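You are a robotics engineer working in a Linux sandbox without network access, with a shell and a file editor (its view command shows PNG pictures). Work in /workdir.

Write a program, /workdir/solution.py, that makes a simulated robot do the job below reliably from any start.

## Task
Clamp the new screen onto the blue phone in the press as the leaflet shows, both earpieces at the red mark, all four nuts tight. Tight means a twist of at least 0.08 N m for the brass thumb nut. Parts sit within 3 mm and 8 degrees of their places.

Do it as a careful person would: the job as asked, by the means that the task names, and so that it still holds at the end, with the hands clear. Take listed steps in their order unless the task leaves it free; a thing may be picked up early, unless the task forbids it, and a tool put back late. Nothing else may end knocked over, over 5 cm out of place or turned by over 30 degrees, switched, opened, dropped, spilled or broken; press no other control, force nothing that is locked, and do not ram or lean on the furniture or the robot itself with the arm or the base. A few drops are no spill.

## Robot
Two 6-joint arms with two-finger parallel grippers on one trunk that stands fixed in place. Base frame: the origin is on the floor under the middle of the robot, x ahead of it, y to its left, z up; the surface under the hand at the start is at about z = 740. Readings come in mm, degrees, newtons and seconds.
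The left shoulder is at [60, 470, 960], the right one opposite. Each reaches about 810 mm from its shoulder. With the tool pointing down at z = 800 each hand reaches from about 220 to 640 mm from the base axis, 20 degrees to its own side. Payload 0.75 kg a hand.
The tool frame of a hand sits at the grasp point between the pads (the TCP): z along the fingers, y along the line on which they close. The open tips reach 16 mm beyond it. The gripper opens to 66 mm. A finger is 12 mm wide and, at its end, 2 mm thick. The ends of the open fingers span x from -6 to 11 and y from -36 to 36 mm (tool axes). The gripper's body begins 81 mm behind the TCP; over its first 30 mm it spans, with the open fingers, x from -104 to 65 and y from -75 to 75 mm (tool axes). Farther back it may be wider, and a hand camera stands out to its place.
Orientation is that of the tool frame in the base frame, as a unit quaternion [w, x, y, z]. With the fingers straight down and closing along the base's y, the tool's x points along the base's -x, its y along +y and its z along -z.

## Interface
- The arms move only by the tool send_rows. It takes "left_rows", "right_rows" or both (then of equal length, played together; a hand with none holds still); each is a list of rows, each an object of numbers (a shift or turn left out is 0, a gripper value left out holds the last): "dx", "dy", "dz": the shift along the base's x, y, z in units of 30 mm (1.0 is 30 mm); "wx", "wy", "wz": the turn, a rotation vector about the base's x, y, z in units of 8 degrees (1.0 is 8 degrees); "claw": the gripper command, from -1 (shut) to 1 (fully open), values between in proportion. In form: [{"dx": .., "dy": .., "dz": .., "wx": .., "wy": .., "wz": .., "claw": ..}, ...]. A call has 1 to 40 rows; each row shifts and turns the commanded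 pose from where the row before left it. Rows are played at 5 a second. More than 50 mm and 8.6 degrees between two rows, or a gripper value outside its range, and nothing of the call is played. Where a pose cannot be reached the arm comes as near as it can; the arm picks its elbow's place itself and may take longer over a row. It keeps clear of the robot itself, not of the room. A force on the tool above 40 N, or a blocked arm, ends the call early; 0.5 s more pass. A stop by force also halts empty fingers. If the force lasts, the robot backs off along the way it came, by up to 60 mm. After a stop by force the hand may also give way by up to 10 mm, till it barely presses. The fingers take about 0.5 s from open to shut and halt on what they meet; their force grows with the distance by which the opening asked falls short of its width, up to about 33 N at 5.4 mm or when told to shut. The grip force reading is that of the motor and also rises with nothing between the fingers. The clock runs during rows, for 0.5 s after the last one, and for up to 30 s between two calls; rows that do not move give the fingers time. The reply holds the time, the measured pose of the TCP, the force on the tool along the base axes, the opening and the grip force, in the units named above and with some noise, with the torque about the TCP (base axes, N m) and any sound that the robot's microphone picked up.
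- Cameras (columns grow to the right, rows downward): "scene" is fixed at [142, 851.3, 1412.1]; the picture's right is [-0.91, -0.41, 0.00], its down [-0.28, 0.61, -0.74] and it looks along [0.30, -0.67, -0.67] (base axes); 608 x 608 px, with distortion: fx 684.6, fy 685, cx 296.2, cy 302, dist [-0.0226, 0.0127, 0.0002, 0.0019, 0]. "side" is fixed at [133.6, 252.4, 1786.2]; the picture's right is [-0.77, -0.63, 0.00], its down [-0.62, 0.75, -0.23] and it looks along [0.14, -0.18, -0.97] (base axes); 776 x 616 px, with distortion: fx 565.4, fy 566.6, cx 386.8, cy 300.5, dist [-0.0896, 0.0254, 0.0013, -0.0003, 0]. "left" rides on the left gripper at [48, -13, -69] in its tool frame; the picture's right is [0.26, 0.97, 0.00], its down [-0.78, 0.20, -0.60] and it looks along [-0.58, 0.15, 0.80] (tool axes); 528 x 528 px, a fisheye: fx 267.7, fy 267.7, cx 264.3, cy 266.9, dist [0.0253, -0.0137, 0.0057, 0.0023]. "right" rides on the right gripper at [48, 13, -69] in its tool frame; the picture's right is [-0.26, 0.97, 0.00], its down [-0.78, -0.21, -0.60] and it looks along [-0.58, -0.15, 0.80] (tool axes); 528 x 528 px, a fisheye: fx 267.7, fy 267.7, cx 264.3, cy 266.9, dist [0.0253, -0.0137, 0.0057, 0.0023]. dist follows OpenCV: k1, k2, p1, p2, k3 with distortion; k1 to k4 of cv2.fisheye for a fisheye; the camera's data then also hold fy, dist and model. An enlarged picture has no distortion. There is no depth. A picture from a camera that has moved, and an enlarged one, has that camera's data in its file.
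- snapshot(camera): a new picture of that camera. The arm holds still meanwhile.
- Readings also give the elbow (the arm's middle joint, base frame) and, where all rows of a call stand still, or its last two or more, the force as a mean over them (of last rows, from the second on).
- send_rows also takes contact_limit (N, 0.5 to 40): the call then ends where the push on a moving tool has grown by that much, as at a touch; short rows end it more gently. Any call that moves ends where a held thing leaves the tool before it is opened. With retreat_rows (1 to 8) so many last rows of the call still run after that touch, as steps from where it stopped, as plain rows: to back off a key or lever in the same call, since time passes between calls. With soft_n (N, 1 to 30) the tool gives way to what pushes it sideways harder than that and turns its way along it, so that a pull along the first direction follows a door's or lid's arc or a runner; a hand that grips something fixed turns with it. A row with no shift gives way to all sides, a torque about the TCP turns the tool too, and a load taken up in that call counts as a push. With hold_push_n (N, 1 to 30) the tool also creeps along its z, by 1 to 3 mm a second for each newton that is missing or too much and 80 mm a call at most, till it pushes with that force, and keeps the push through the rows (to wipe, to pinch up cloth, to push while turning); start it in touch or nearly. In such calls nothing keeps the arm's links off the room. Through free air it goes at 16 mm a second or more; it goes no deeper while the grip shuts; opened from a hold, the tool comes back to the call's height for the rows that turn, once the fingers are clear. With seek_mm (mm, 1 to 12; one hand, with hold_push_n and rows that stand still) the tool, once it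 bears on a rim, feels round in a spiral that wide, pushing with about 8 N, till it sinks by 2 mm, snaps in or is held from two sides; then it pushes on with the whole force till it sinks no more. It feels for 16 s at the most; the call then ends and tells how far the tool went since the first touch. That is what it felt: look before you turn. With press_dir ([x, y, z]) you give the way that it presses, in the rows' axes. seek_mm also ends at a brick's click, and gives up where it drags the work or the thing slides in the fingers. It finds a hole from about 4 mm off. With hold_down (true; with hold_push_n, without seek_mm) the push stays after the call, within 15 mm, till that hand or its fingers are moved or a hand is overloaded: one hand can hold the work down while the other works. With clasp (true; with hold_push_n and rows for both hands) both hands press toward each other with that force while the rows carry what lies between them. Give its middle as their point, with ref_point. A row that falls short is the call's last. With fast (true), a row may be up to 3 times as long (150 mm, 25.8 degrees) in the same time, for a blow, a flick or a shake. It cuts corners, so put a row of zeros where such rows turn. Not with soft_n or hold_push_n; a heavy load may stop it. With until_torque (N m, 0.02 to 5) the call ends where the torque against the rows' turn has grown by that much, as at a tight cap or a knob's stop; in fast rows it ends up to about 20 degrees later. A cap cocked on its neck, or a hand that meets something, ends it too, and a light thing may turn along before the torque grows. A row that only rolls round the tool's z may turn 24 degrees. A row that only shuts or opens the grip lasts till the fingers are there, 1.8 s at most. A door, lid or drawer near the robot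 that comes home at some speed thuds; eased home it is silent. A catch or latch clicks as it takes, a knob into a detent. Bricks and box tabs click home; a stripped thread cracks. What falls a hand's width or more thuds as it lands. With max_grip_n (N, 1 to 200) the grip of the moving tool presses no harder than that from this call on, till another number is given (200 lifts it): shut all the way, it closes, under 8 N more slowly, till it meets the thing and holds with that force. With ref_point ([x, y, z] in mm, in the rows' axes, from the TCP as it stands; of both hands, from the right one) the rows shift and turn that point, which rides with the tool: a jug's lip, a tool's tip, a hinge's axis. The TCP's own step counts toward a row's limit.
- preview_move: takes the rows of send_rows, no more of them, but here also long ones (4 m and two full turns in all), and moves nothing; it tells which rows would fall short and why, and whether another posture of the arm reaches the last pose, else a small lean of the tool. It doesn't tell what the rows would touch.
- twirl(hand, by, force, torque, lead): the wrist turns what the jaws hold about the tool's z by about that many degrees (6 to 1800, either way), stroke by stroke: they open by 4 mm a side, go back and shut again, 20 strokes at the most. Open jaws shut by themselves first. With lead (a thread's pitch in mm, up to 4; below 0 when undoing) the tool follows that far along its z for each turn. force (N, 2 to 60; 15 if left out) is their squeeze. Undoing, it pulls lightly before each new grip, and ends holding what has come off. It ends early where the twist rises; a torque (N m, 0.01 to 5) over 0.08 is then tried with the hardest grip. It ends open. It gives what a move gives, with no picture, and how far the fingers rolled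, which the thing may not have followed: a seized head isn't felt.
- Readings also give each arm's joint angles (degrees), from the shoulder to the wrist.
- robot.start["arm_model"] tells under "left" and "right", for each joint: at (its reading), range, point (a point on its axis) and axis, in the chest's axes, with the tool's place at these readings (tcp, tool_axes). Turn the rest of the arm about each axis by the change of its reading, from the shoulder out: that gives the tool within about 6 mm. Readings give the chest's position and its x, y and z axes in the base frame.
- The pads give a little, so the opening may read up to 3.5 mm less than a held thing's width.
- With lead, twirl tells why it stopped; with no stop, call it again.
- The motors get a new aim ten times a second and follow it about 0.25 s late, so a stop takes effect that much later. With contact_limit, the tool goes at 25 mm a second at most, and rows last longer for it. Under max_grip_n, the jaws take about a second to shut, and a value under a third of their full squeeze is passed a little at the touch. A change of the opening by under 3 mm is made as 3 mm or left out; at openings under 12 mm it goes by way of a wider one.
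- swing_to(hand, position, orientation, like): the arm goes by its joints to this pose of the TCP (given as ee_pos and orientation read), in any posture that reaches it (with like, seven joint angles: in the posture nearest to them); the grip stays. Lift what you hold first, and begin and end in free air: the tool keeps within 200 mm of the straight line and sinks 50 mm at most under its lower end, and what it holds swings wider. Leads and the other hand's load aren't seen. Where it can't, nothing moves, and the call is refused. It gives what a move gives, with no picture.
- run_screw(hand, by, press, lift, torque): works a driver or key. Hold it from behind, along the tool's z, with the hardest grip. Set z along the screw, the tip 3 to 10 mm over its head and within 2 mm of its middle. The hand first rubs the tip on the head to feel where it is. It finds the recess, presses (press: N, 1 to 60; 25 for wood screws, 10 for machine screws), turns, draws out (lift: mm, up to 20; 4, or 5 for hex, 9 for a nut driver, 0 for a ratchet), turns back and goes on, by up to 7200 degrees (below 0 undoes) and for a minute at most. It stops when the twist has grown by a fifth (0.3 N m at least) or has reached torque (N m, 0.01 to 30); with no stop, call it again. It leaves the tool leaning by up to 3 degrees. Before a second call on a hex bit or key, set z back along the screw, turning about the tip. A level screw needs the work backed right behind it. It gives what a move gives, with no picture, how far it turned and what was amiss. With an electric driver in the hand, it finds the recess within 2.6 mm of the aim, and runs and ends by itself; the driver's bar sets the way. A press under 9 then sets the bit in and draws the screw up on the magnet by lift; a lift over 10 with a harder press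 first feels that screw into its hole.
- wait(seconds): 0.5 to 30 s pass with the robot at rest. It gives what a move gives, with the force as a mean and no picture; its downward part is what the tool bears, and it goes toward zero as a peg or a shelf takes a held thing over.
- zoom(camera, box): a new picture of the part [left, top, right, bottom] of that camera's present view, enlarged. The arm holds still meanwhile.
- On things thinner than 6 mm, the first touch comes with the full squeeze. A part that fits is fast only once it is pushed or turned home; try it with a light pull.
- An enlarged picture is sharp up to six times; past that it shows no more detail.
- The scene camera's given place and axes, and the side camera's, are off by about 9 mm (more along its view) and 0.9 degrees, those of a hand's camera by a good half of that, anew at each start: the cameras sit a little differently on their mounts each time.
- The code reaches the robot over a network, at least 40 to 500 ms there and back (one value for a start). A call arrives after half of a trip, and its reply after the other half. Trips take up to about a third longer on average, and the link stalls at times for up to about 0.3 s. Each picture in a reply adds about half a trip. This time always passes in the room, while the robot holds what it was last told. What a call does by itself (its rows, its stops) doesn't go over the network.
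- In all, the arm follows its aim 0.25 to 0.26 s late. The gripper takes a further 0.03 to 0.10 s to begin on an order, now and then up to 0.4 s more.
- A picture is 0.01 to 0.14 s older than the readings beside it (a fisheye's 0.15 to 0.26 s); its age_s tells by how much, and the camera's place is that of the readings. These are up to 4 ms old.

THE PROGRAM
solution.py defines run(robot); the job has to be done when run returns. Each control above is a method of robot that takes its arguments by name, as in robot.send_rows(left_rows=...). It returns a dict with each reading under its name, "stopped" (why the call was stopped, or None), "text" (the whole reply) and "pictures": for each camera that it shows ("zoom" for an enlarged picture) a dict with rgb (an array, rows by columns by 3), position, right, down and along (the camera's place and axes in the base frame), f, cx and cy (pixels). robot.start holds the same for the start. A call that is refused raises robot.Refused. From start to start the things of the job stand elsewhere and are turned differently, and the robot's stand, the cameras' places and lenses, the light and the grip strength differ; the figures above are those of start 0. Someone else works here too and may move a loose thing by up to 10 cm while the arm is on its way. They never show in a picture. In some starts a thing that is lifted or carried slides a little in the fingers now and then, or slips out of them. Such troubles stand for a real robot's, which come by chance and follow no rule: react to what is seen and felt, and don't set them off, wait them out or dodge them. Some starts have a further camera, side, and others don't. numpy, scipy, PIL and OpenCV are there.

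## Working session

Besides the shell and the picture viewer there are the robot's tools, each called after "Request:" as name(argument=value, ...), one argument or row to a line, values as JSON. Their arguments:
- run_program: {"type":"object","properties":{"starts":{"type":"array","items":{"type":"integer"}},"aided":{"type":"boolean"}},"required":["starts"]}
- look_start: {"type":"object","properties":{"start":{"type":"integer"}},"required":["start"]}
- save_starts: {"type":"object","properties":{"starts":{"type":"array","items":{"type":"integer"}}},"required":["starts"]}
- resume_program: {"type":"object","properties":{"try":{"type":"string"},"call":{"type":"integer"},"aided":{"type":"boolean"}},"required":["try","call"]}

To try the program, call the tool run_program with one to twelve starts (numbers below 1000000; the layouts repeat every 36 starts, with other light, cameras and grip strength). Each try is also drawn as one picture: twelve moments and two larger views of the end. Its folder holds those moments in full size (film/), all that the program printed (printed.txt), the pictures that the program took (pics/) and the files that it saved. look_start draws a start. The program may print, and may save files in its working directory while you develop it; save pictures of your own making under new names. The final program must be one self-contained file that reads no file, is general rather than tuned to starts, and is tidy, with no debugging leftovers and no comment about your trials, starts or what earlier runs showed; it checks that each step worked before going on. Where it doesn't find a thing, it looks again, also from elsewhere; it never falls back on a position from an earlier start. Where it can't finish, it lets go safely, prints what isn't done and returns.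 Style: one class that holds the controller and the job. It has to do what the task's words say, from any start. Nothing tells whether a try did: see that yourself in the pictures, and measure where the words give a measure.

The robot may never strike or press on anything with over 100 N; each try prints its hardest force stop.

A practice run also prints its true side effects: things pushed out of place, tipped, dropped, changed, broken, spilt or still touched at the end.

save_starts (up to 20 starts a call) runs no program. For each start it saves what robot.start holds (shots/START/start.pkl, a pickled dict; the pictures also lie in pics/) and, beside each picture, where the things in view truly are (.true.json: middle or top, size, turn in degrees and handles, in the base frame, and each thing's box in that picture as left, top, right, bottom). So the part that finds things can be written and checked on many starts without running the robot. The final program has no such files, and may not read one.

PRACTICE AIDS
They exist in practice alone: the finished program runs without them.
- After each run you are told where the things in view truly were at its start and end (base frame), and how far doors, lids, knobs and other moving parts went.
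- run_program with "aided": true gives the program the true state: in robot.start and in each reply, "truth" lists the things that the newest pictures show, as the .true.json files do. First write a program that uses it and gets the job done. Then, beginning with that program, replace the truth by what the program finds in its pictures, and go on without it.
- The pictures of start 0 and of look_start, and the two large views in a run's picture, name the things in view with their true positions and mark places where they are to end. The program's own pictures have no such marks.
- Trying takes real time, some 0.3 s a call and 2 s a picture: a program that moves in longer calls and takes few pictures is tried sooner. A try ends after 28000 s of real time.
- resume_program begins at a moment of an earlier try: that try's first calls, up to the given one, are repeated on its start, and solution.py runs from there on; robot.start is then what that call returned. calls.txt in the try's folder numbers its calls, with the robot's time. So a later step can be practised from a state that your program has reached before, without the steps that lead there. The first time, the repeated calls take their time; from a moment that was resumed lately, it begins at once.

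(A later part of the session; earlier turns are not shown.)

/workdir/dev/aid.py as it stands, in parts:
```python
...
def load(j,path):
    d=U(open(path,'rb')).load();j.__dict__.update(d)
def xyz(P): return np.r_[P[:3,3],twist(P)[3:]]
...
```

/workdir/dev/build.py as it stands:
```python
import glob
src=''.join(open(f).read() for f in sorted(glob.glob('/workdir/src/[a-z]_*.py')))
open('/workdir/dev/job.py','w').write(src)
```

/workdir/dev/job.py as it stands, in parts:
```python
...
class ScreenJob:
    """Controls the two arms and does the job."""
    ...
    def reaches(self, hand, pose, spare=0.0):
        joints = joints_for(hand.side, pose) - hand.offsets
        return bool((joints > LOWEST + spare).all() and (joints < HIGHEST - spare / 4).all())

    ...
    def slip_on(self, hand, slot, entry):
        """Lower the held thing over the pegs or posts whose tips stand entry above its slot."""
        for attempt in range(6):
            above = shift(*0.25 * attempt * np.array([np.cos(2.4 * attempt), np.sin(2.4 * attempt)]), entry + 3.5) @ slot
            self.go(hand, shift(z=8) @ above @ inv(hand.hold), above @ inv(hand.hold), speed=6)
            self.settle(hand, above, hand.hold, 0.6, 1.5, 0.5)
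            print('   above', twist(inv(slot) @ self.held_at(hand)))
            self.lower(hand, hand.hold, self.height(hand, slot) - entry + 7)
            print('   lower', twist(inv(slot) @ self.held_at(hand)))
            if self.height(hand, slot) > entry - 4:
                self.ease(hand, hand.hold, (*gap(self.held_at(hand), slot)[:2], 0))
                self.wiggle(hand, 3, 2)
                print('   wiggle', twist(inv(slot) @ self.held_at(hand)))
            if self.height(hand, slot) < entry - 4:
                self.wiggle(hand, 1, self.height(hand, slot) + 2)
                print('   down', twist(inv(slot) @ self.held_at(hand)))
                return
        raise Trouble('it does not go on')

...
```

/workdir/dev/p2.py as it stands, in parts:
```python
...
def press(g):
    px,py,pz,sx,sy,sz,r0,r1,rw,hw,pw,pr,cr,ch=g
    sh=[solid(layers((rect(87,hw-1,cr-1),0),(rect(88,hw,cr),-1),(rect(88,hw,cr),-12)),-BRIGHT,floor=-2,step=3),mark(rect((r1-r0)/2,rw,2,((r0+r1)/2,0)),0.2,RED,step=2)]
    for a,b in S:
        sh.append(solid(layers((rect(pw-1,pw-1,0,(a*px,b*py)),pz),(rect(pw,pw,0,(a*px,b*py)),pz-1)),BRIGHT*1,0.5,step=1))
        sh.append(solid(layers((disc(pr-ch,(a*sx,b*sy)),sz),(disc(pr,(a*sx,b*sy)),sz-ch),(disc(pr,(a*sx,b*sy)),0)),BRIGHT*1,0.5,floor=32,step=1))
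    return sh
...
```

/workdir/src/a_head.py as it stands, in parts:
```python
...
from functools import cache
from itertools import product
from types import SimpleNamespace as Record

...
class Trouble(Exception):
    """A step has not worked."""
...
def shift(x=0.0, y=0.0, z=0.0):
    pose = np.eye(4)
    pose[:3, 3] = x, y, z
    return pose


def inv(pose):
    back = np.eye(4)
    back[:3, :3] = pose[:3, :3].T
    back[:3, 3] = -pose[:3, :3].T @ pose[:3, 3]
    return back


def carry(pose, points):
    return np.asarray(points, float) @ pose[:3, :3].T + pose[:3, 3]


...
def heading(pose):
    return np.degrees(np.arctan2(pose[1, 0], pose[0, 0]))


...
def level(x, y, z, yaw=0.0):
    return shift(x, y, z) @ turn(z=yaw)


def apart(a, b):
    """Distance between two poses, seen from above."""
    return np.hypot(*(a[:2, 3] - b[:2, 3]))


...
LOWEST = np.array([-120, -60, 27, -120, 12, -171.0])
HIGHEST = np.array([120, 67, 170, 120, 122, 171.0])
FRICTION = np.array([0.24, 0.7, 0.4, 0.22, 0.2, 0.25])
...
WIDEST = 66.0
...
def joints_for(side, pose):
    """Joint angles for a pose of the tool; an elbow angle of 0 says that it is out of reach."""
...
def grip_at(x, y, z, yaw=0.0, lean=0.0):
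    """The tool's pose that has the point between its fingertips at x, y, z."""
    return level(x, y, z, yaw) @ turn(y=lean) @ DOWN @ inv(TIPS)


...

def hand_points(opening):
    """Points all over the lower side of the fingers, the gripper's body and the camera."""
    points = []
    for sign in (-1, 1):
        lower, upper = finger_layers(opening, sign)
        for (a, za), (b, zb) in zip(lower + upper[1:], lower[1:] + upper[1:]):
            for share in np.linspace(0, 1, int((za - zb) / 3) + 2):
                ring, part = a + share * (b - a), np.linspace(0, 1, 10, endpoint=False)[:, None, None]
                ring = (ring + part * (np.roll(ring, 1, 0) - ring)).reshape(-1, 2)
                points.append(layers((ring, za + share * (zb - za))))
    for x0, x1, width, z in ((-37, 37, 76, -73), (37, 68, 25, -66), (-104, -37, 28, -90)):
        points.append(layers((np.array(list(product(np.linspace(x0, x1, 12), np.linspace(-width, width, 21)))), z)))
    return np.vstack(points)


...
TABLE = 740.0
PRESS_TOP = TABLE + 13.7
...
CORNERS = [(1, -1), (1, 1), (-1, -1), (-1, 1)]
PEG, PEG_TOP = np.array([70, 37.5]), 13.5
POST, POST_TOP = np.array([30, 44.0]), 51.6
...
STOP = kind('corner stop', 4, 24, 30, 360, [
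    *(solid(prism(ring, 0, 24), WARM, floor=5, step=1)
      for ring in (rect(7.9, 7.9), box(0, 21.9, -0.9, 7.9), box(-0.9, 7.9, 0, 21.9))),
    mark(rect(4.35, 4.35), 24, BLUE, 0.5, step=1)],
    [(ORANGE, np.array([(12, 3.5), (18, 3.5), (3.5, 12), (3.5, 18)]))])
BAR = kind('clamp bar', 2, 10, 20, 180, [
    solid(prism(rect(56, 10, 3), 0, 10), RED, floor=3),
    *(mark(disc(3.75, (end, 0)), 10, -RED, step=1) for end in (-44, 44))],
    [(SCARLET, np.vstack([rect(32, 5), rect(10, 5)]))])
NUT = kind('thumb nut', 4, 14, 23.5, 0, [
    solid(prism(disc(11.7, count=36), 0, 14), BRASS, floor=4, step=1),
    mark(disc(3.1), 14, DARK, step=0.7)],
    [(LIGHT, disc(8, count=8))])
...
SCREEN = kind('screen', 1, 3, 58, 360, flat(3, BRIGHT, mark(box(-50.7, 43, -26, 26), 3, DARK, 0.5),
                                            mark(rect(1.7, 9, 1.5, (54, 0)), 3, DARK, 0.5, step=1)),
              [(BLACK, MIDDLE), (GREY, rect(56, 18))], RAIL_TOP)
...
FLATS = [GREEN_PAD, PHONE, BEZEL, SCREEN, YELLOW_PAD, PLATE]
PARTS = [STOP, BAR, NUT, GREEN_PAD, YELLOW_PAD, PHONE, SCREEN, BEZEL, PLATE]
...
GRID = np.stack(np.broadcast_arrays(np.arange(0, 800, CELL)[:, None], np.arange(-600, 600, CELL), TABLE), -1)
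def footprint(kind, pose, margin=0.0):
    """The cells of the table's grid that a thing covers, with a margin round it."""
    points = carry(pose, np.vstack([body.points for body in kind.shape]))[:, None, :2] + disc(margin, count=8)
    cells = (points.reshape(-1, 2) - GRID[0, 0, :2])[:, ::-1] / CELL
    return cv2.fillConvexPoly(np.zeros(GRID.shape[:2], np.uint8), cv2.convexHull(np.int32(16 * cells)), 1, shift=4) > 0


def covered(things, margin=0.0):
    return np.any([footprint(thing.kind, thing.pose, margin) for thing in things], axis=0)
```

View /tmp/a.png

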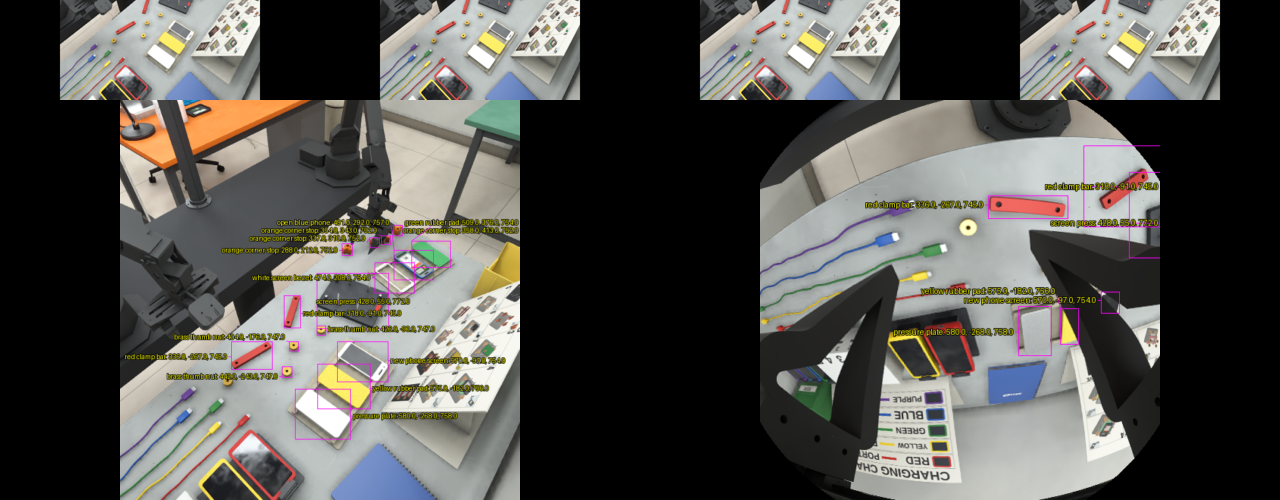

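```bash
cd /workdir && python3 - <<'E'
s=open('src/a_head.py').read()
s=s.replace('''def hand_points(opening):''','''@cache
def hand_points(opening):''')
s=s.rstrip()+'''


def places(kind):
    """Where things of a kind belong, in the press's frame; each place is a list of equally good poses."""
    if kind is STOP:
        return [[level(*PEG * corner, 0, yaw)] for corner, yaw in zip(CORNERS, (90, 180, 0, -90))]
    height = sum(below.height for below in takewhile(lambda below: below is not kind, [*FLATS, BAR]))
    spots = POST * CORNERS if kind is NUT else [(POST[0], 0), (-POST[0], 0)] if kind is BAR else [(0, 0)]
    return [[level(*spot, height, yaw) for yaw in range(90 * (kind is BAR), 360, kind.symmetry or 60)] for spot in spots]


def grips(kind):
    """The ways to hold a kind of thing: the tool's pose in its frame, the lean, and what speaks against it."""
    if kind is STOP:
        ways = [(x, y, 7, yaw, 0) for x, y, yaw in ((3.5, 7, 0), (3.5, 7, 180), (7, 3.5, 90), (7, 3.5, 270))]
    elif kind is NUT:
        ways = [(0, 0, 3, yaw, 0) for yaw in range(0, 360, 30)]
    elif kind is BAR:
        ways = [(0, 0, 2, yaw, 0) for yaw in (0, 180)]
    else:
        ways = product([0], [0], {max(kind.height - 6, 0.3), kind.height - 5.5}, (0, 180), (0.4, 0.8))
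    leans = range(0, 41, 10) if kind is NUT else range(-42, 43, 7)
    return [Record(pose=level(x, y, z + 5 * abs(np.sin(np.radians(lean))), yaw) @ grip_at(-ahead * lean, 0, 0, 0, lean),
                   lean=lean, cost=abs(lean) * (1 + 0.2 * ahead) + 9 * (0 < z < 1 and kind.height < 6))
            for (x, y, z, yaw, ahead), lean in product(ways, leans)]


'''
s=s.replace("from itertools import product\n","from itertools import product, takewhile\n")
open('src/a_head.py','w').write(s)

open('src/e_plan.py','w').write('''    # ------------------------------------------------------------------ planning

    def table(self):
        """The cells of the grid that are known to be table."""
        known = np.uint8(self.bare | covered([self.press, *self.trays, *self.things], 15))
        known = cv2.morphologyEx(known, cv2.MORPH_CLOSE, np.ones((3, 3)))
        return cv2.morphologyEx(known, cv2.MORPH_OPEN, np.ones((7, 7))) > 0

    def clearance(self, pose, thing):
        """How far the hand at this pose, open for a thing, stays from all else."""
        points = carry(pose, hand_points(min(WIDEST, thing.kind.width + 14)))
        room = 9.0 if points[:, 2].min() > TABLE else 0.0
        for other in [self.press, *self.trays, *self.things]:
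            if other is not thing and apart(other.pose, pose) < 220:
                local = carry(inv(other.pose), points)
                for body in other.kind.shape:
                    near = local[((local > body.points.min(0) - 9) & (local < body.points.max(0) + 9)).all(1)]
                    if body.opaque and len(near):
                        room = min(room, (near @ body.planes[:, :3].T + body.planes[:, 3]).max(1).min())
        return room

    def holds(self, thing, pose, drop=0.0, among=None):
        """The cost of each hand and grip that can hold a thing at a pose, or drop above it."""
        costs = {}
        for k, grip in enumerate(thing.kind.grips):
            tool, room = shift(z=drop) @ pose @ grip.pose, None
            for n, hand in enumerate(self.hands):
                if (among is None or (n, k) in among) and all(self.reaches(hand, shift(z=z) @ tool, 5) for z in (0, 50)):
                    room = self.clearance(tool, thing) if room is None else room
                    joints = joints_for(hand.side, tool)
                    strain = max(0, 45 - joints[2]) + max(0, 35 - joints[4]) + max(0, abs(joints[5]) - 140) / 3
                    if room > 1.5:
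                        costs[n, k] = grip.cost + 5 * max(0, 6 - room) + strain
        return costs

    def free_spots(self, thing, near, keep_off=False):
        """Poses in which a thing can be laid on the table, the nearest first."""
        others = [other for other in [self.press, *self.trays, *self.things] if other is not thing]
        free = self.table() & ~covered(others) & ~np.asarray(keep_off)
        spots = GRID[::4, ::4][free[::4, ::4] & (GRID[::4, ::4, 0] < self.stands[0][0, 3] + 20)]
        for spot in sorted(spots, key=lambda spot: np.hypot(*(spot[:2] - near))):
            for yaw in range(0, 360, 30 if thing.kind.symmetry else 360):
                if free[footprint(thing.kind, level(*spot, yaw), 14)].all():
                    yield level(*spot, yaw)

    def stopover(self, thing, first, second, keep_off=False):
        """A place on the table that can be served with one of the first holds and one of the second."""
        sides = {min(holds, key=holds.get)[0] for holds in (first, second)}
        near = thing.pose[:2, 3] if len(sides) == 1 else (250, 0)
        moves = []
        for tried, pose in enumerate(self.free_spots(thing, near, keep_off)):
            onward = [cost + second[way] for way, cost in self.holds(thing, pose, 0, second).items()]
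            if onward:
                moves += [Record(thing=thing, way=way, goal=pose, slot=None, cost=cost + first[way] + min(onward) + tried / 9)
                          for way, cost in self.holds(thing, pose, 3, first).items()]
            if moves and tried > 90:
                break
        return moves

    def plan(self, kind):
        """The best move toward getting one more thing of a kind into the press: straight there, if it can."""
        taken = [thing.pose for thing in self.things if thing.kind is kind and thing.seated]
        slots = [slot for place in places(kind) for slot in place
                 if all(apart(self.press.pose @ slot, pose) > 20 for pose in taken)]
        loose = [thing for thing in self.things if thing.kind is kind and not thing.seated]
        upright = {(n, k) for n in (0, 1) for k, grip in enumerate(kind.grips) if not grip.lean}
        ends = [self.holds(loose[0], self.press.pose @ slot, 3, upright if kind is NUT else None) for slot in slots]
        starts = [self.holds(thing, thing.pose) for thing in loose]
        moves = [Record(thing=thing, way=way, slot=slot, cost=start[way] + end[way])
                 for thing, start in zip(loose, starts) for slot, end in zip(slots, ends) for way in start.keys() & end]
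        anywhere = {way: min(end.get(way, 999) for end in ends) for way in set().union(*ends)}
        for thing, start in zip(loose, starts):
            if start and anywhere and not moves:
                moves = self.stopover(thing, start, anywhere)
        if not moves:
            raise Trouble(f'there is no way to get the {kind.name} into the press')
        return min(moves, key=lambda move: move.cost)

''')
s=open('src/a_head.py').read()
s=s.rstrip()+'''


for part in PARTS:
    part.grips = grips(part)


'''
open('src/a_head.py','w').write(s)
E
python3 dev/build.py; cat > /tmp/t6.py <<'E'
import sys,glob;sys.path.insert(0,'/workdir/dev')
from aid import *
GOAL={0:(370,158),2:(390,15),3:(460,140),5:(400,0),6:(405,0),7:(400,0),8:(400,0),9:(440,135),10:(385,35),13:(405,0),14:(405,-5),15:(385,30)}
for run in sorted(glob.glob('runs/02[01]_*/cal.pkl'),key=lambda r:int(r.split('start')[1].split('/')[0])):
    n=int(run.split('start')[1].split('/')[0])
    if n not in GOAL or (len(sys.argv)>1 and str(n) not in sys.argv[1:]): continue
    j=ScreenJob(Record(start={}));load(j,run);t0=time.time();out=[]
    j.press.pose=level(*GOAL[n],PRESS_TOP,heading(j.press.pose))
    for t in j.things:
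        if (footprint(t.kind,t.pose,10)&covered([j.press])).any(): t.pose=next(j.free_spots(t,t.pose[:2,3],covered([j.press],25)))
    for kind in [STOP]*4+FLATS+[BAR]*2+[NUT]*4:
        for _ in range(3):
            try: m=j.plan(kind)
            except Trouble as e: out.append(f'{kind.name}:FAIL');break
            out.append(f"{kind.name[:3]}{'LR'[m.way[0]]}{kind.grips[m.way[1]].lean}:{m.cost:.0f}"+('' if m.slot is not None else f'>({m.goal[0,3]:.0f},{m.goal[1,3]:.0f})'))
            m.thing.pose=m.goal if m.slot is None else j.press.pose@m.slot
            if m.slot is not None: m.thing.seated=True;break
    print(n,'%.0fs'%(time.time()-t0),' '.join(out))
E
python3 /tmp/t6.py
```

```text
0 30s corL0:4 corL0:8 corL0:10 corL0:11 greL0:33 phoL0:6 bezL0:18 screen:FAIL yellow pad:FAIL pressure plate:FAIL claL0:0 claR35:70 thuL0:0 thuL0:0 thuR0:0>(220,0) thuL0:0 thuR0:0>(220,0) thuL0:0
2 15s corR0:0 corL0:0 corL0:1 corL14:42 greL0:33 phoL0:6 bezL0:18 scrR-14:46 yelR0:14 preR0:4 claR0:5 claR7:21 thuR0:0 thuR0:0 thuL0:0 thuR0:8>(280,-80) thuL0:8
3 26s corL0:0 corL0:0 corL0:2 corL0:14 greL0:38 phoL0:7 bezL0:23 screen:FAIL yellow pad:FAIL pressure plate:FAIL claL0:0 claR-42:101 thuL0:2 thuR0:0>(320,0) thuL0:0 thuR0:0>(320,0) thuL0:0 thuR0:0>(320,0) thuL0:0
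5 16s corL0:0 corL0:0 corL7:14 corL21:48 greL0:33 phoL0:17 bezL-21:63 scrR-14:44 yelR0:10 preR0:0 claR0:5 claR7:19 thuR0:0 thuR0:0 thuR10:34>(320,100) thuL0:0 thuR10:37>(320,100) thuL0:0
6 14s corL0:0 corL0:0 corL7:16 corL21:53 greL0:34 phoL-7:19 bezL-21:66 scrR35:117>(380,-300) scrR0:29 yelR7:25 preR0:2 claL0:5 claR7:20 thuL0:0 thuR0:0 thuR0:0 thumb nut:FAIL
7 16s corR0:0 corL0:0 corL7:22 corL28:57 greL0:33 phoL0:8 bezL0:18 scrR0:13 yelR0:10 preR0:0 claL0:5 claR-7:26 thuR0:0 thuR0:0 thuR0:9>(280,80) thuL0:0 thuR0:8>(280,80) thuL0:0
8 17s corL0:0 corL0:0 corR0:8 corL-7:34 greL0:33 phoL0:6 bezL0:18 scrR0:17 yelR0:10 preR0:0 claR0:5 claR-7:19 thuR0:0 thuR0:0 thuR0:11>(280,0) thuL0:0 thuR0:0>(280,0) thuL0:0
9 45s corL0:0 corL0:1 corL0:5 corL0:5 greL0:33 phoL0:6 bezL0:18 scrR-14:61>(300,100) scrL0:28 yelR-14:40>(300,100) yelL0:10 preR-14:30>(300,100) preL0:0 claL0:5 claR42:91 thuR0:0>(280,-40) thuL0:0 thuR0:0>(280,-40) thuL0:0 thuR0:0>(280,-40) thuL0:0 thuR0:0>(280,-40) thuL0:0
10 19s corL0:0 corL0:0 corL0:0 corL7:21 greL0:33 phoL0:6 bezL0:18 scrR7:34 yelR7:30 preR7:20 claR0:10 claR14:33 thuR0:0 thuL0:0 thuR0:3 thuR0:0>(240,0) thuL0:0
13 18s corL0:0 corL0:0 corL7:16 corL21:55 greL0:34 phoL-7:18 bezL35:124>(460,200) bezL0:29 scrR-28:78 yelR0:14 preR0:2 claR0:5 claR7:19 thuR0:0 thuR0:0 thuR10:38>(320,100) thuL0:0 thuR10:47>(320,100) thuL0:0
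14 16s corL0:0 corL0:5 corL7:14 corL21:47 greL0:37 phoL0:13 bezL0:22 screen:FAIL yelR-14:31 preR0:0 claR0:5 claR7:21 thuR0:0 thuR0:0 thuR10:24>(320,80) thuL0:0 thuR10:24>(320,80) thuL0:0
15 25s corL0:0 corL0:6 corL0:7 corL-21:71>(280,-60) corR14:28 greL0:33 phoL0:6 bezL0:18 scrR-28:81 yelR7:26 preR7:17 claR0:7 claR14:33 thuR0:0 thuR0:1 thuR0:3>(280,-60) thuL0:0 thuR0:0>(280,-60) thuL0:0
```

```bash
cd /workdir && python3 - <<'E'
s=open('src/a_head.py').read()
s=s.replace("lean=lean, cost=abs(lean) * (1 + 0.2 * ahead) + 9 * (0 < z < 1 and kind.height < 6))","lean=lean, tips=z, cost=abs(lean) * (1 + 0.2 * ahead) + 2 * max(0, z - kind.height + 5))")
s=s.replace('''    """The ways to hold a kind of thing: the tool's pose in its frame, the lean, and what speaks against it."""''','''    """The ways to hold a kind of thing: the tool's pose in its frame, its lean, the tips' height and a cost."""''')
open('src/a_head.py','w').write(s)
s=open('src/e_plan.py').read()
i=s.index("    def clearance");j=s.index("        for other in [self.press, *self.trays, *self.things]:\n            if other is not thing and apart")
s=s[:i]+'''    def clearance(self, thing, pose, grip):
        """How far the hand, open for a thing at this pose, stays from all that stands round it."""
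        points, room = carry(pose @ grip, hand_points(min(WIDEST, thing.kind.width + 14))), 9.0
        points[:, 2] = np.maximum(points[:, 2], pose[2, 3] + 6)
'''+s[j:]
i=s.index("    def holds");j=s.index("    def free_spots")
s=s[:i]+'''    def holds(self, thing, pose, among=None):
        """The cost of each hand and grip that can hold a thing at a pose."""
        costs = {}
        for k, grip in enumerate(thing.kind.grips):
            tool, room = pose @ grip.pose, None
            for n, hand in enumerate(self.hands):
                if (among is None or (n, k) in among) and all(self.reaches(hand, shift(z=z) @ tool, 5) for z in (0, 50)):
                    room = self.clearance(thing, pose, grip.pose) if room is None else room
                    joints = joints_for(hand.side, tool)
                    strain = max(0, 45 - joints[2]) + max(0, 35 - joints[4]) + max(0, abs(joints[5]) - 140) / 3
                    if room > 1.5:
                        costs[n, k] = grip.cost + 5 * max(0, 6 - room) + strain
        return costs

'''+s[j:]
s=s.replace("self.holds(thing, pose, 0, second).items()]","self.holds(thing, pose, second).items()\n                      if thing.kind.grips[way[1]].tips > 0]").replace("self.holds(thing, pose, 3, first)","self.holds(thing, pose, first)").replace("@ slot, 3, upright","@ slot, upright")
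s=s.replace("starts = [self.holds(thing, thing.pose) for thing in loose]","starts = [self.picks(thing) for thing in loose]")
s=s.replace("    def free_spots",'''    def picks(self, thing):
        return {way: cost for way, cost in self.holds(thing, thing.pose).items()
                if thing.pose[2, 3] + thing.kind.grips[way[1]].tips > TABLE - 0.5}

    def free_spots''')
open('src/e_plan.py','w').write(s)
E
python3 dev/build.py; cat > /tmp/t7.py <<'E'
import sys,glob;sys.path.insert(0,'/workdir/dev')
from aid import *
j=ScreenJob(Record(start={}));load(j,'runs/021_start14/cal.pkl')
t=[t for t in j.things if t.kind is SCREEN][0];h=j.hands[1];print(xyz(t.pose))
for k,g in enumerate(SCREEN.grips):
    q=joints_for('right',t.pose@g.pose)-h.offsets
    if q[2]>10 and g.tips<0: print(g.lean,round(heading(g.pose)),round(g.cost),q,j.reaches(h,t.pose@g.pose,5),j.reaches(h,shift(z=50)@t.pose@g.pose,5),round(j.clearance(t,t.pose,g.pose),1))
j=ScreenJob(Record(start={}));load(j,'runs/021_start6/cal.pkl');j.press.pose=level(405,0,PRESS_TOP,0)
for p in places(NUT):
    for h in j.hands: print(h.side,joints_for(h.side,j.press.pose@p[0]@NUT.grips[0].pose)-h.offsets)
print([xyz(t.pose)[:2] for t in j.things if t.kind is NUT])
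E
python3 /tmp/t7.py
```

```text
[ 622.57 -105.07  752.5     0.      0.     -9.08]
-42 180 45 [ 42.77  68.76  40.53 -47.2   49.92  76.45] False True 9.0
-35 180 38 [ 41.44  71.77  31.26 -35.83  56.89  65.53] False False 9.0
-42 180 49 [ 41.53  73.33  31.13 -44.25  52.77  71.2 ] False False 6.5
-35 180 41 [ 40.43  79.57  15.42 -33.14  63.37  59.89] False False 9.0
28 0 30 [  40.43   78.05   16.6   -26.76   67.71 -122.94] False False 9.0
35 0 38 [  41.82   70.55   34.48  -36.68   55.38 -112.8 ] False True 9.0
42 0 45 [  43.14   68.25   42.46  -48.14   49.11 -101.93] False True 6.4
35 0 41 [  40.81   75.88   23.61  -34.49   59.62 -117.21] False False 9.0
42 0 49 [  41.88   72.39   33.92  -45.31   51.57 -106.94] False False 6.5
left [ 0.71  0.26  0.09 -3.57  0.24 -1.51]
right [48.93 54.07 49.64  0.33 74.46 47.96]
left [49.1  54.6  49.64 -3.57 76.35 46.88]
right [ 0.53 -0.27  0.09  0.33 -1.65 -0.44]
left [ 0.71  0.26  0.09 -3.57  0.24 -1.51]
right [53.77 44.86 67.48  0.33 65.83 52.8 ]
left [53.94 45.4  67.48 -3.57 67.71 51.72]
right [ 0.53 -0.27  0.09  0.33 -1.65 -0.44]
[array([329.48,  35.58]), array([ 407.04, -240.49]), array([396.6 , -32.65]), array([ 337.37, -189.8 ])]
```

```bash
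cd /workdir && python3 -c "
import pickle
d=pickle.load(open('shots/0/start.pkl','rb'))
for j in d['arm_model']['right']['joints'] if 'joints' in d['arm_model']['right'] else d['arm_model']['right']: print(j)
"
```

```text
at
range
point
axis
slides
tcp
tool_axes
```

```bash
cd /workdir && python3 -c "
import pickle
d=pickle.load(open('shots/0/start.pkl','rb'))
print(d['arm_model']['right']['range'],d['arm_model']['left']['range'])
"
```

```text
[[-175.0, 175.0], [-104.0, 70.0], [0.0, 0.0], [2.0, 178.0], [-175.0, 175.0], [-105.0, 126.0], [-175.0, 175.0]] [[-175.0, 175.0], [-104.0, 70.0], [0.0, 0.0], [2.0, 178.0], [-175.0, 175.0], [-105.0, 126.0], [-175.0, 175.0]]
```

```bash
cd /workdir && python3 - <<'E'
s=open('src/a_head.py').read()
s=s.replace("HIGHEST = np.array([120, 67,","HIGHEST = np.array([120, 70,")
i=s.index("    if kind is STOP:\n        ways");j=s.index("for part in PARTS:")
s=s[:i]+'''    if kind is STOP:
        ways = [(x, y, 7, yaw) for x, y, yaw in ((3.5, 7, 0), (3.5, 7, 180), (7, 3.5, 90), (7, 3.5, 270))]
    elif kind is NUT:
        ways = product([0], [0], [3], range(0, 360, 30))
    elif kind is BAR:
        ways = product([0], [0], [2], (0, 180))
    else:
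        ways = product((-28, -14, -7, 0, 7, 14, 21, 28), [0], {max(kind.height - 6, 0.3), kind.height - 5.5}, (0, 180))
    return [Record(pose=grip_at(x, y, z + 5 * abs(np.sin(np.radians(lean))), yaw, lean), lean=lean, tips=z,
                   cost=abs(lean) + 0.4 * abs(x) + 2 * max(0, z - kind.height + 5))
            for (x, y, z, yaw), lean in product(ways, range(0, 41, 10) if kind is NUT else range(-42, 43, 7))]


'''+s[j:]
s=s.replace("(-28, -14, -7, 0, 7, 14, 21, 28)","(-28, -16, -8, 0, 8, 16, 28)")
open('src/a_head.py','w').write(s)
s=open('src/e_plan.py').read()
i=s.index("    def holds")
s=s[:i]+'''    def holds(self, thing, pose, ways=None, lifting=False):
        """The cost of each way, a hand and a grip, in which a thing can be held at a pose."""
        costs = {}
        for n, k in product((0, 1), range(len(thing.kind.grips))) if ways is None else ways:
            hand, grip = self.hands[n], thing.kind.grips[k]
            if lifting and pose[2, 3] + grip.tips < TABLE - 0.5:
                continue
            if all(self.reaches(hand, shift(z=z) @ pose @ grip.pose, 5) for z in (0, 50)):
                room, joints = self.clearance(thing, pose, grip.pose), joints_for(hand.side, pose @ grip.pose)
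                strain = max(0, 45 - joints[2]) + max(0, 35 - joints[4]) + max(0, abs(joints[5]) - 140) / 3
                if room > 1.5:
                    costs[n, k] = grip.cost + 5 * max(0, 6 - room) + strain
        return costs

    def stopovers(self, thing, onward, keep_off=False):
        """Moves that lay a thing on the table, where it can be taken up again in one of the onward ways."""
        first, onward = ({way: costs[way] for n in (0, 1) for way in sorted(
            (way for way in costs if way[0] == n), key=costs.get)[:12]}
            for costs in (self.holds(thing, thing.pose, lifting=True), onward))
        one_arm = {n for n, _ in first} & {n for n, _ in onward}
        free = self.table() & ~covered([self.press, *self.trays, *(t for t in self.things if t is not thing)]) & ~keep_off
        spots = GRID[::3, ::3][(free & (GRID[..., 0] < self.stands[0][0, 3]))[::3, ::3]]
        distances = np.linalg.norm(spots[:, :2] - (thing.pose[:2, 3] if one_arm else (150, 0)), axis=1)
        moves = []
        for k, yaw in product(np.argsort(distances), range(0, 360, 30 if thing.kind.symmetry else 360)):
            pose = level(*spots[k], yaw)
            if free[footprint(thing.kind, pose, 12)].all():
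                later = [cost + onward[way] for way, cost in self.holds(thing, pose, onward, lifting=True).items()]
                moves += [Record(thing=thing, way=way, goal=pose, slot=None,
                                 cost=40 + cost + first[way] + min(later) + (distances[k] - distances.min()) / 20)
                          for way, cost in (self.holds(thing, pose, first) if later else {}).items()]
            if len(moves) > 300:
                break
        return moves

    def in_the_way(self, area):
        return [thing for thing in self.things if not thing.seated and (footprint(thing.kind, thing.pose) & area).any()]

    def moves_out_of(self, area):
        """Moves that take a loose thing out of an area of the table."""
        for thing in self.in_the_way(area):
            moves = self.stopovers(thing, upright(thing.kind), cv2.dilate(np.uint8(area), np.ones((5, 5))) > 0)
            if moves:
                return moves
        return []

    def make_room(self, thing, onward):
        """Moves that clear a place for a thing's stopover."""
        everything = self.things
        self.things = [other for other in everything if other is thing or other.seated or other.kind in FLATS]
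        areas = [footprint(thing.kind, move.goal, 35) for move in self.stopovers(thing, onward)]
        self.things = everything
        return self.moves_out_of(min(areas, key=lambda area: len(self.in_the_way(area)))) if areas else []

    def plan(self, kind):
        """The best next move for getting one more thing of a kind into the press."""
        taken = [thing.pose for thing in self.things if thing.kind is kind and thing.seated]
        slots = [slot for place in places(kind) for slot in place
                 if all(apart(self.press.pose @ slot, pose) > 20 for pose in taken)]
        loose = [thing for thing in self.things if thing.kind is kind and not thing.seated]
        ends = [self.holds(loose[0], self.press.pose @ slot, upright(kind) if kind is NUT else None) for slot in slots]
        onward = {way: min(end.get(way, 999) for end in ends) for way in set().union(*ends)}
        moves = []
        for thing in loose:
            starts = self.holds(thing, thing.pose, onward, lifting=True)
            choice = len({n for n, _ in starts})
            moves += [Record(thing=thing, way=way, slot=slot, cost=starts[way] + end[way] + 10 * choice)
                      for slot, end in zip(slots, ends) for way in starts.keys() & end]
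        for search_for in (self.stopovers, self.make_room):
            for thing in loose:
                if onward and min((move.cost for move in moves), default=999) > (85 if search_for == self.stopovers else 900):
                    moves += search_for(thing, onward)
        if not moves:
            raise Trouble(f'there is no way to get the {kind.name} into the press')
        return min(moves, key=lambda move: move.cost)

'''
s=s.replace("keep_off=False","keep_off=np.False_")
open('src/e_plan.py','w').write(s)
s=open('src/a_head.py').read()
s=s.replace("for part in PARTS:\n",'''def upright(kind):
    return {(n, k): grip.cost for n in (0, 1) for k, grip in enumerate(kind.grips) if not grip.lean}


for part in PARTS:
''')
open('src/a_head.py','w').write(s)
E
python3 dev/build.py; python3 - <<'E'
s=open('/tmp/t6.py').read()
s=s.replace('''    for t in j.things:
        if (footprint(t.kind,t.pose,10)&covered([j.press])).any(): t.pose=next(j.free_spots(t,t.pose[:2,3],covered([j.press],25)))
''','''    A=covered([j.press],15);G=j.press.pose;j.press.pose=j.stands[0]
    while j.in_the_way(A):
        m=min(j.moves_out_of(A),key=lambda m:m.cost);m.thing.pose=m.goal;out.append(f'[{m.thing.kind.name[:3]}>{m.goal[0,3]:.0f},{m.goal[1,3]:.0f}]')
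    j.press.pose=G
''').replace("range(3)","range(6)").replace("{kind.name[:3]}{'LR'[m.way[0]]}{kind.grips","{m.thing.kind.name[:3]}{'LR'[m.way[0]]}{m.thing.kind.grips")
open('/tmp/t6.py','w').write(s)
E
(python3 /tmp/t6.py 0 2 3 5 6 7 > /tmp/o1 2>&1 & python3 /tmp/t6.py 8 9 10 13 14 15 > /tmp/o2 2>&1; wait); cat /tmp/o1 /tmp/o2
```

```text
0 36s corL0:17 corL0:21 corL0:25 corL0:27 greL0:35 phoL0:20 bezL0:16 screen:FAIL yellow pad:FAIL pressure plate:FAIL claL0:10 claR35:80 thuL0:10 thuL0:10 thuR0:43>(285,-60) thuL0:10 thuR0:41>(330,-45) thuL0:10
2 39s [cor>270,-90] [thu>270,135] corL0:13 corL0:14 corL0:16 corR7:32 greL0:35 phoL0:20 bezL0:16 scrR-14:49 yelR0:14 preR0:14 claR0:10 claR7:25 thuR0:10 thuR0:10 thuL0:10 thuR0:41>(270,0) thuL0:10
3 73s [cor>360,30] [cla>375,270] corL0:13 corL0:13 corL0:16 corL0:29 greL0:35 phoL0:20 bezL0:17 screen:FAIL yellow pad:FAIL pressure plate:FAIL claL0:10 claR-42:111 thuL0:12 thuR0:45>(375,-15) thuL0:10 thuR0:42>(375,-15) thuL0:10 thuR0:42>(330,0) thuL0:10
5 79s [cor>345,120] [thu>330,-135] corL0:13 corL0:16 corL7:27 corL21:61 greL0:35 phoL-7:24 bezL-14:64 scrR-14:47 yelR0:10 preR0:10 claR0:14 claR7:34 thuR0:10 thuR0:10 thumb nut:FAIL thumb nut:FAIL
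6 41s [cor>465,150] [thu>330,180] [thu>390,-135] corL0:13 corL0:16 corL7:28 corL21:64 greL0:35 phoL-7:24 bezL-21:78 scrR28:113>(450,-150) scrR0:20 yelR-7:25 preR0:12 claL0:10 claR7:24 thuL0:10 thuR0:10 thuR0:10 thuL40:161>(405,360) thuL0:10
7 43s [cor>330,-120] [cla>315,135] corL0:13 corL0:17 corL7:35 corR-7:40 greL0:35 phoL0:20 bezL0:16 scrR0:12 yelR0:10 preR0:10 claR0:19 claL7:34 thuR0:10 thuR0:10 thuR0:42>(270,60) thuL0:10 thuR0:41>(270,60) thuL0:10
8 40s [cor>270,105] [thu>300,-120] corR0:13 corL0:18 corL7:31 corL28:82 greL0:35 phoL0:20 bezL0:16 scrR0:16 yelR0:10 preR0:10 claR0:10 claR-7:24 thuR0:10 thuR0:10 thuR0:53>(270,0) thuL0:10 thuR0:42>(270,0) thuL0:10
9 90s corL0:13 corL0:14 corL0:21 corL0:21 greL0:35 phoL0:20 bezL0:16 scrR-14:81>(300,105) scrL0:19 claL0:40>(300,15) thuR0:41>(390,-165) yelR0:58>(405,-15) yelL0:21 preR0:58>(405,-15) preL0:21 claL0:10 claR42:95 thuR0:41>(285,-60) thuL0:10 thuR0:46>(330,-45) thuL0:10 thuR0:42>(285,-45) thuL0:10 thuR0:42>(285,45) thuL0:10
10 43s [cor>240,30] [thu>330,-90] [thu>240,-15] corL0:13 corL0:13 corL0:26 corL7:37 greL0:35 phoL0:20 bezL0:16 scrR-7:30 yelR-7:30 preR7:28 claR0:17 claL7:47 thuR0:10 thuR0:13 thuL0:10 thuR0:47>(225,-75) thuL0:10
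13 81s [cor>375,120] [cor>450,120] [cla>375,-120] corL0:13 corL0:16 corL7:29 corL21:69 greL0:35 phoL-7:24 bezL28:120>(465,195) bezL0:26 scrR-28:97 yelR0:14 preR0:12 claR0:10 claR7:24 thuR0:10 thuR0:10 thumb nut:FAIL thumb nut:FAIL
14 51s [cla>405,-165] corL0:16 corL0:18 corL7:27 corL21:60 greL0:38 phoL0:24 bezL0:21 scrR35:130>(465,-315) scrR0:19 yelR-14:39 preR0:10 claR0:10 claR7:26 thuR0:10 thuR0:10 thuL30:134>(315,90) thuL0:10 thumb nut:FAIL
15 56s [cor>285,150] [thu>435,-90] [thu>315,-105] corL0:19 corL0:20 corL0:26 corL-21:121>(420,150) corL14:44 greL0:35 phoL0:20 bezL0:16 scrR-28:100 yelR-7:27 preR7:25 claR0:12 claR14:48 thuR0:10 thuR0:11 thuR0:51>(285,-75) thuL0:16 thuR0:48>(285,-75) thuL0:16
```

```bash
cd /workdir && python3 - <<'E'
s=open('src/e_plan.py').read()
i=s.index("        first, onward = (");j=s.index("        one_arm")
s=s[:i]+'''        def varied(costs):
            best = {(n, thing.kind.grips[k].style): (n, k) for n, k in sorted(costs, key=costs.get, reverse=True)}
            return {way: costs[way] for way in best.values()}

        first, onward = varied(self.holds(thing, thing.pose, lifting=True)), varied(onward)
'''+s[j:]
open('src/e_plan.py','w').write(s)
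s=open('src/a_head.py').read()
s=s.replace("lean=lean, tips=z,\n                   cost=","lean=lean, tips=z,\n                   style=(z, yaw, lean), cost=")
open('src/a_head.py','w').write(s)
E
python3 dev/build.py; (python3 /tmp/t6.py 0 5 13 > /tmp/o1 2>&1 & python3 /tmp/t6.py 3 6 14 > /tmp/o2 2>&1; wait); cat /tmp/o1 /tmp/o2
```

```text
0 75s corL0:17 corL0:21 corL0:25 corL0:27 greL0:35 phoL0:20 bezL0:16 screen:FAIL claR0:48>(270,-210) thuR0:41>(225,-135) thuR0:43>(345,30) yelR0:158>(360,-150) yelR0:111>(360,-120) yelL-28:79 preR0:137>(360,-150) preR0:89>(360,-120) preL-21:58 claL0:10 claR35:90 thuL0:10 thuL0:10 thuL0:10 thuR0:45>(285,-60) thuL0:10
5 41s [cor>345,120] [thu>330,-135] corL0:13 corL0:16 corL7:27 corL21:61 greL0:35 phoL-7:24 bezL-14:64 scrR-14:47 yelR0:10 preR0:10 claR0:14 claR7:34 thuR0:10 thuR0:10 thuR10:76>(315,105) thuL0:10 thuR10:79>(315,105) thuL0:10
13 54s [cor>375,120] [cor>450,120] [cla>375,-120] corL0:13 corL0:16 corL7:29 corL21:69 greL0:35 phoL-7:24 bezL28:123>(465,195) bezL0:26 scrR-28:97 yelR0:14 preR0:12 claR0:10 claR7:24 thuR0:10 thuR0:10 thuR20:86>(330,120) thuL0:10 thuR20:96>(330,120) thuL0:10
3 116s [cor>360,30] [cla>375,270] corL0:13 corL0:13 corL0:16 corL0:29 greL0:35 phoL0:20 bezL0:17 thuR0:46>(450,-240) thuR0:44>(345,30) thuR0:41>(360,-255) thuL0:49>(330,135) scrR28:203>(375,-120) scrL-28:104 yelR7:145>(375,-120) yelL-28:89 preR0:99>(375,-120) preL-21:64 claL0:10 claR42:108 thuL0:10 thuL0:10 thuR0:42>(330,0) thuL0:10 thuR0:42>(330,0) thuL0:10
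6 38s [cor>465,150] [thu>330,180] [thu>390,-135] corL0:13 corL0:16 corL7:28 corL21:64 greL0:35 phoL-7:24 bezL-21:78 scrR28:113>(450,-150) scrR0:20 yelR-7:25 preR0:12 claL0:10 claR7:24 thuL0:10 thuR0:10 thuR0:10 thuL40:161>(405,360) thuL0:10
14 39s [cla>405,-165] corL0:16 corL0:18 corL7:27 corL21:60 greL0:38 phoL0:24 bezL0:21 scrR35:130>(465,-315) scrR0:19 yelR-14:39 preR0:10 claR0:10 claR7:26 thuR0:10 thuR0:10 thuR10:72>(315,90) thuL0:10 thuR10:81>(315,90) thuL0:10
```

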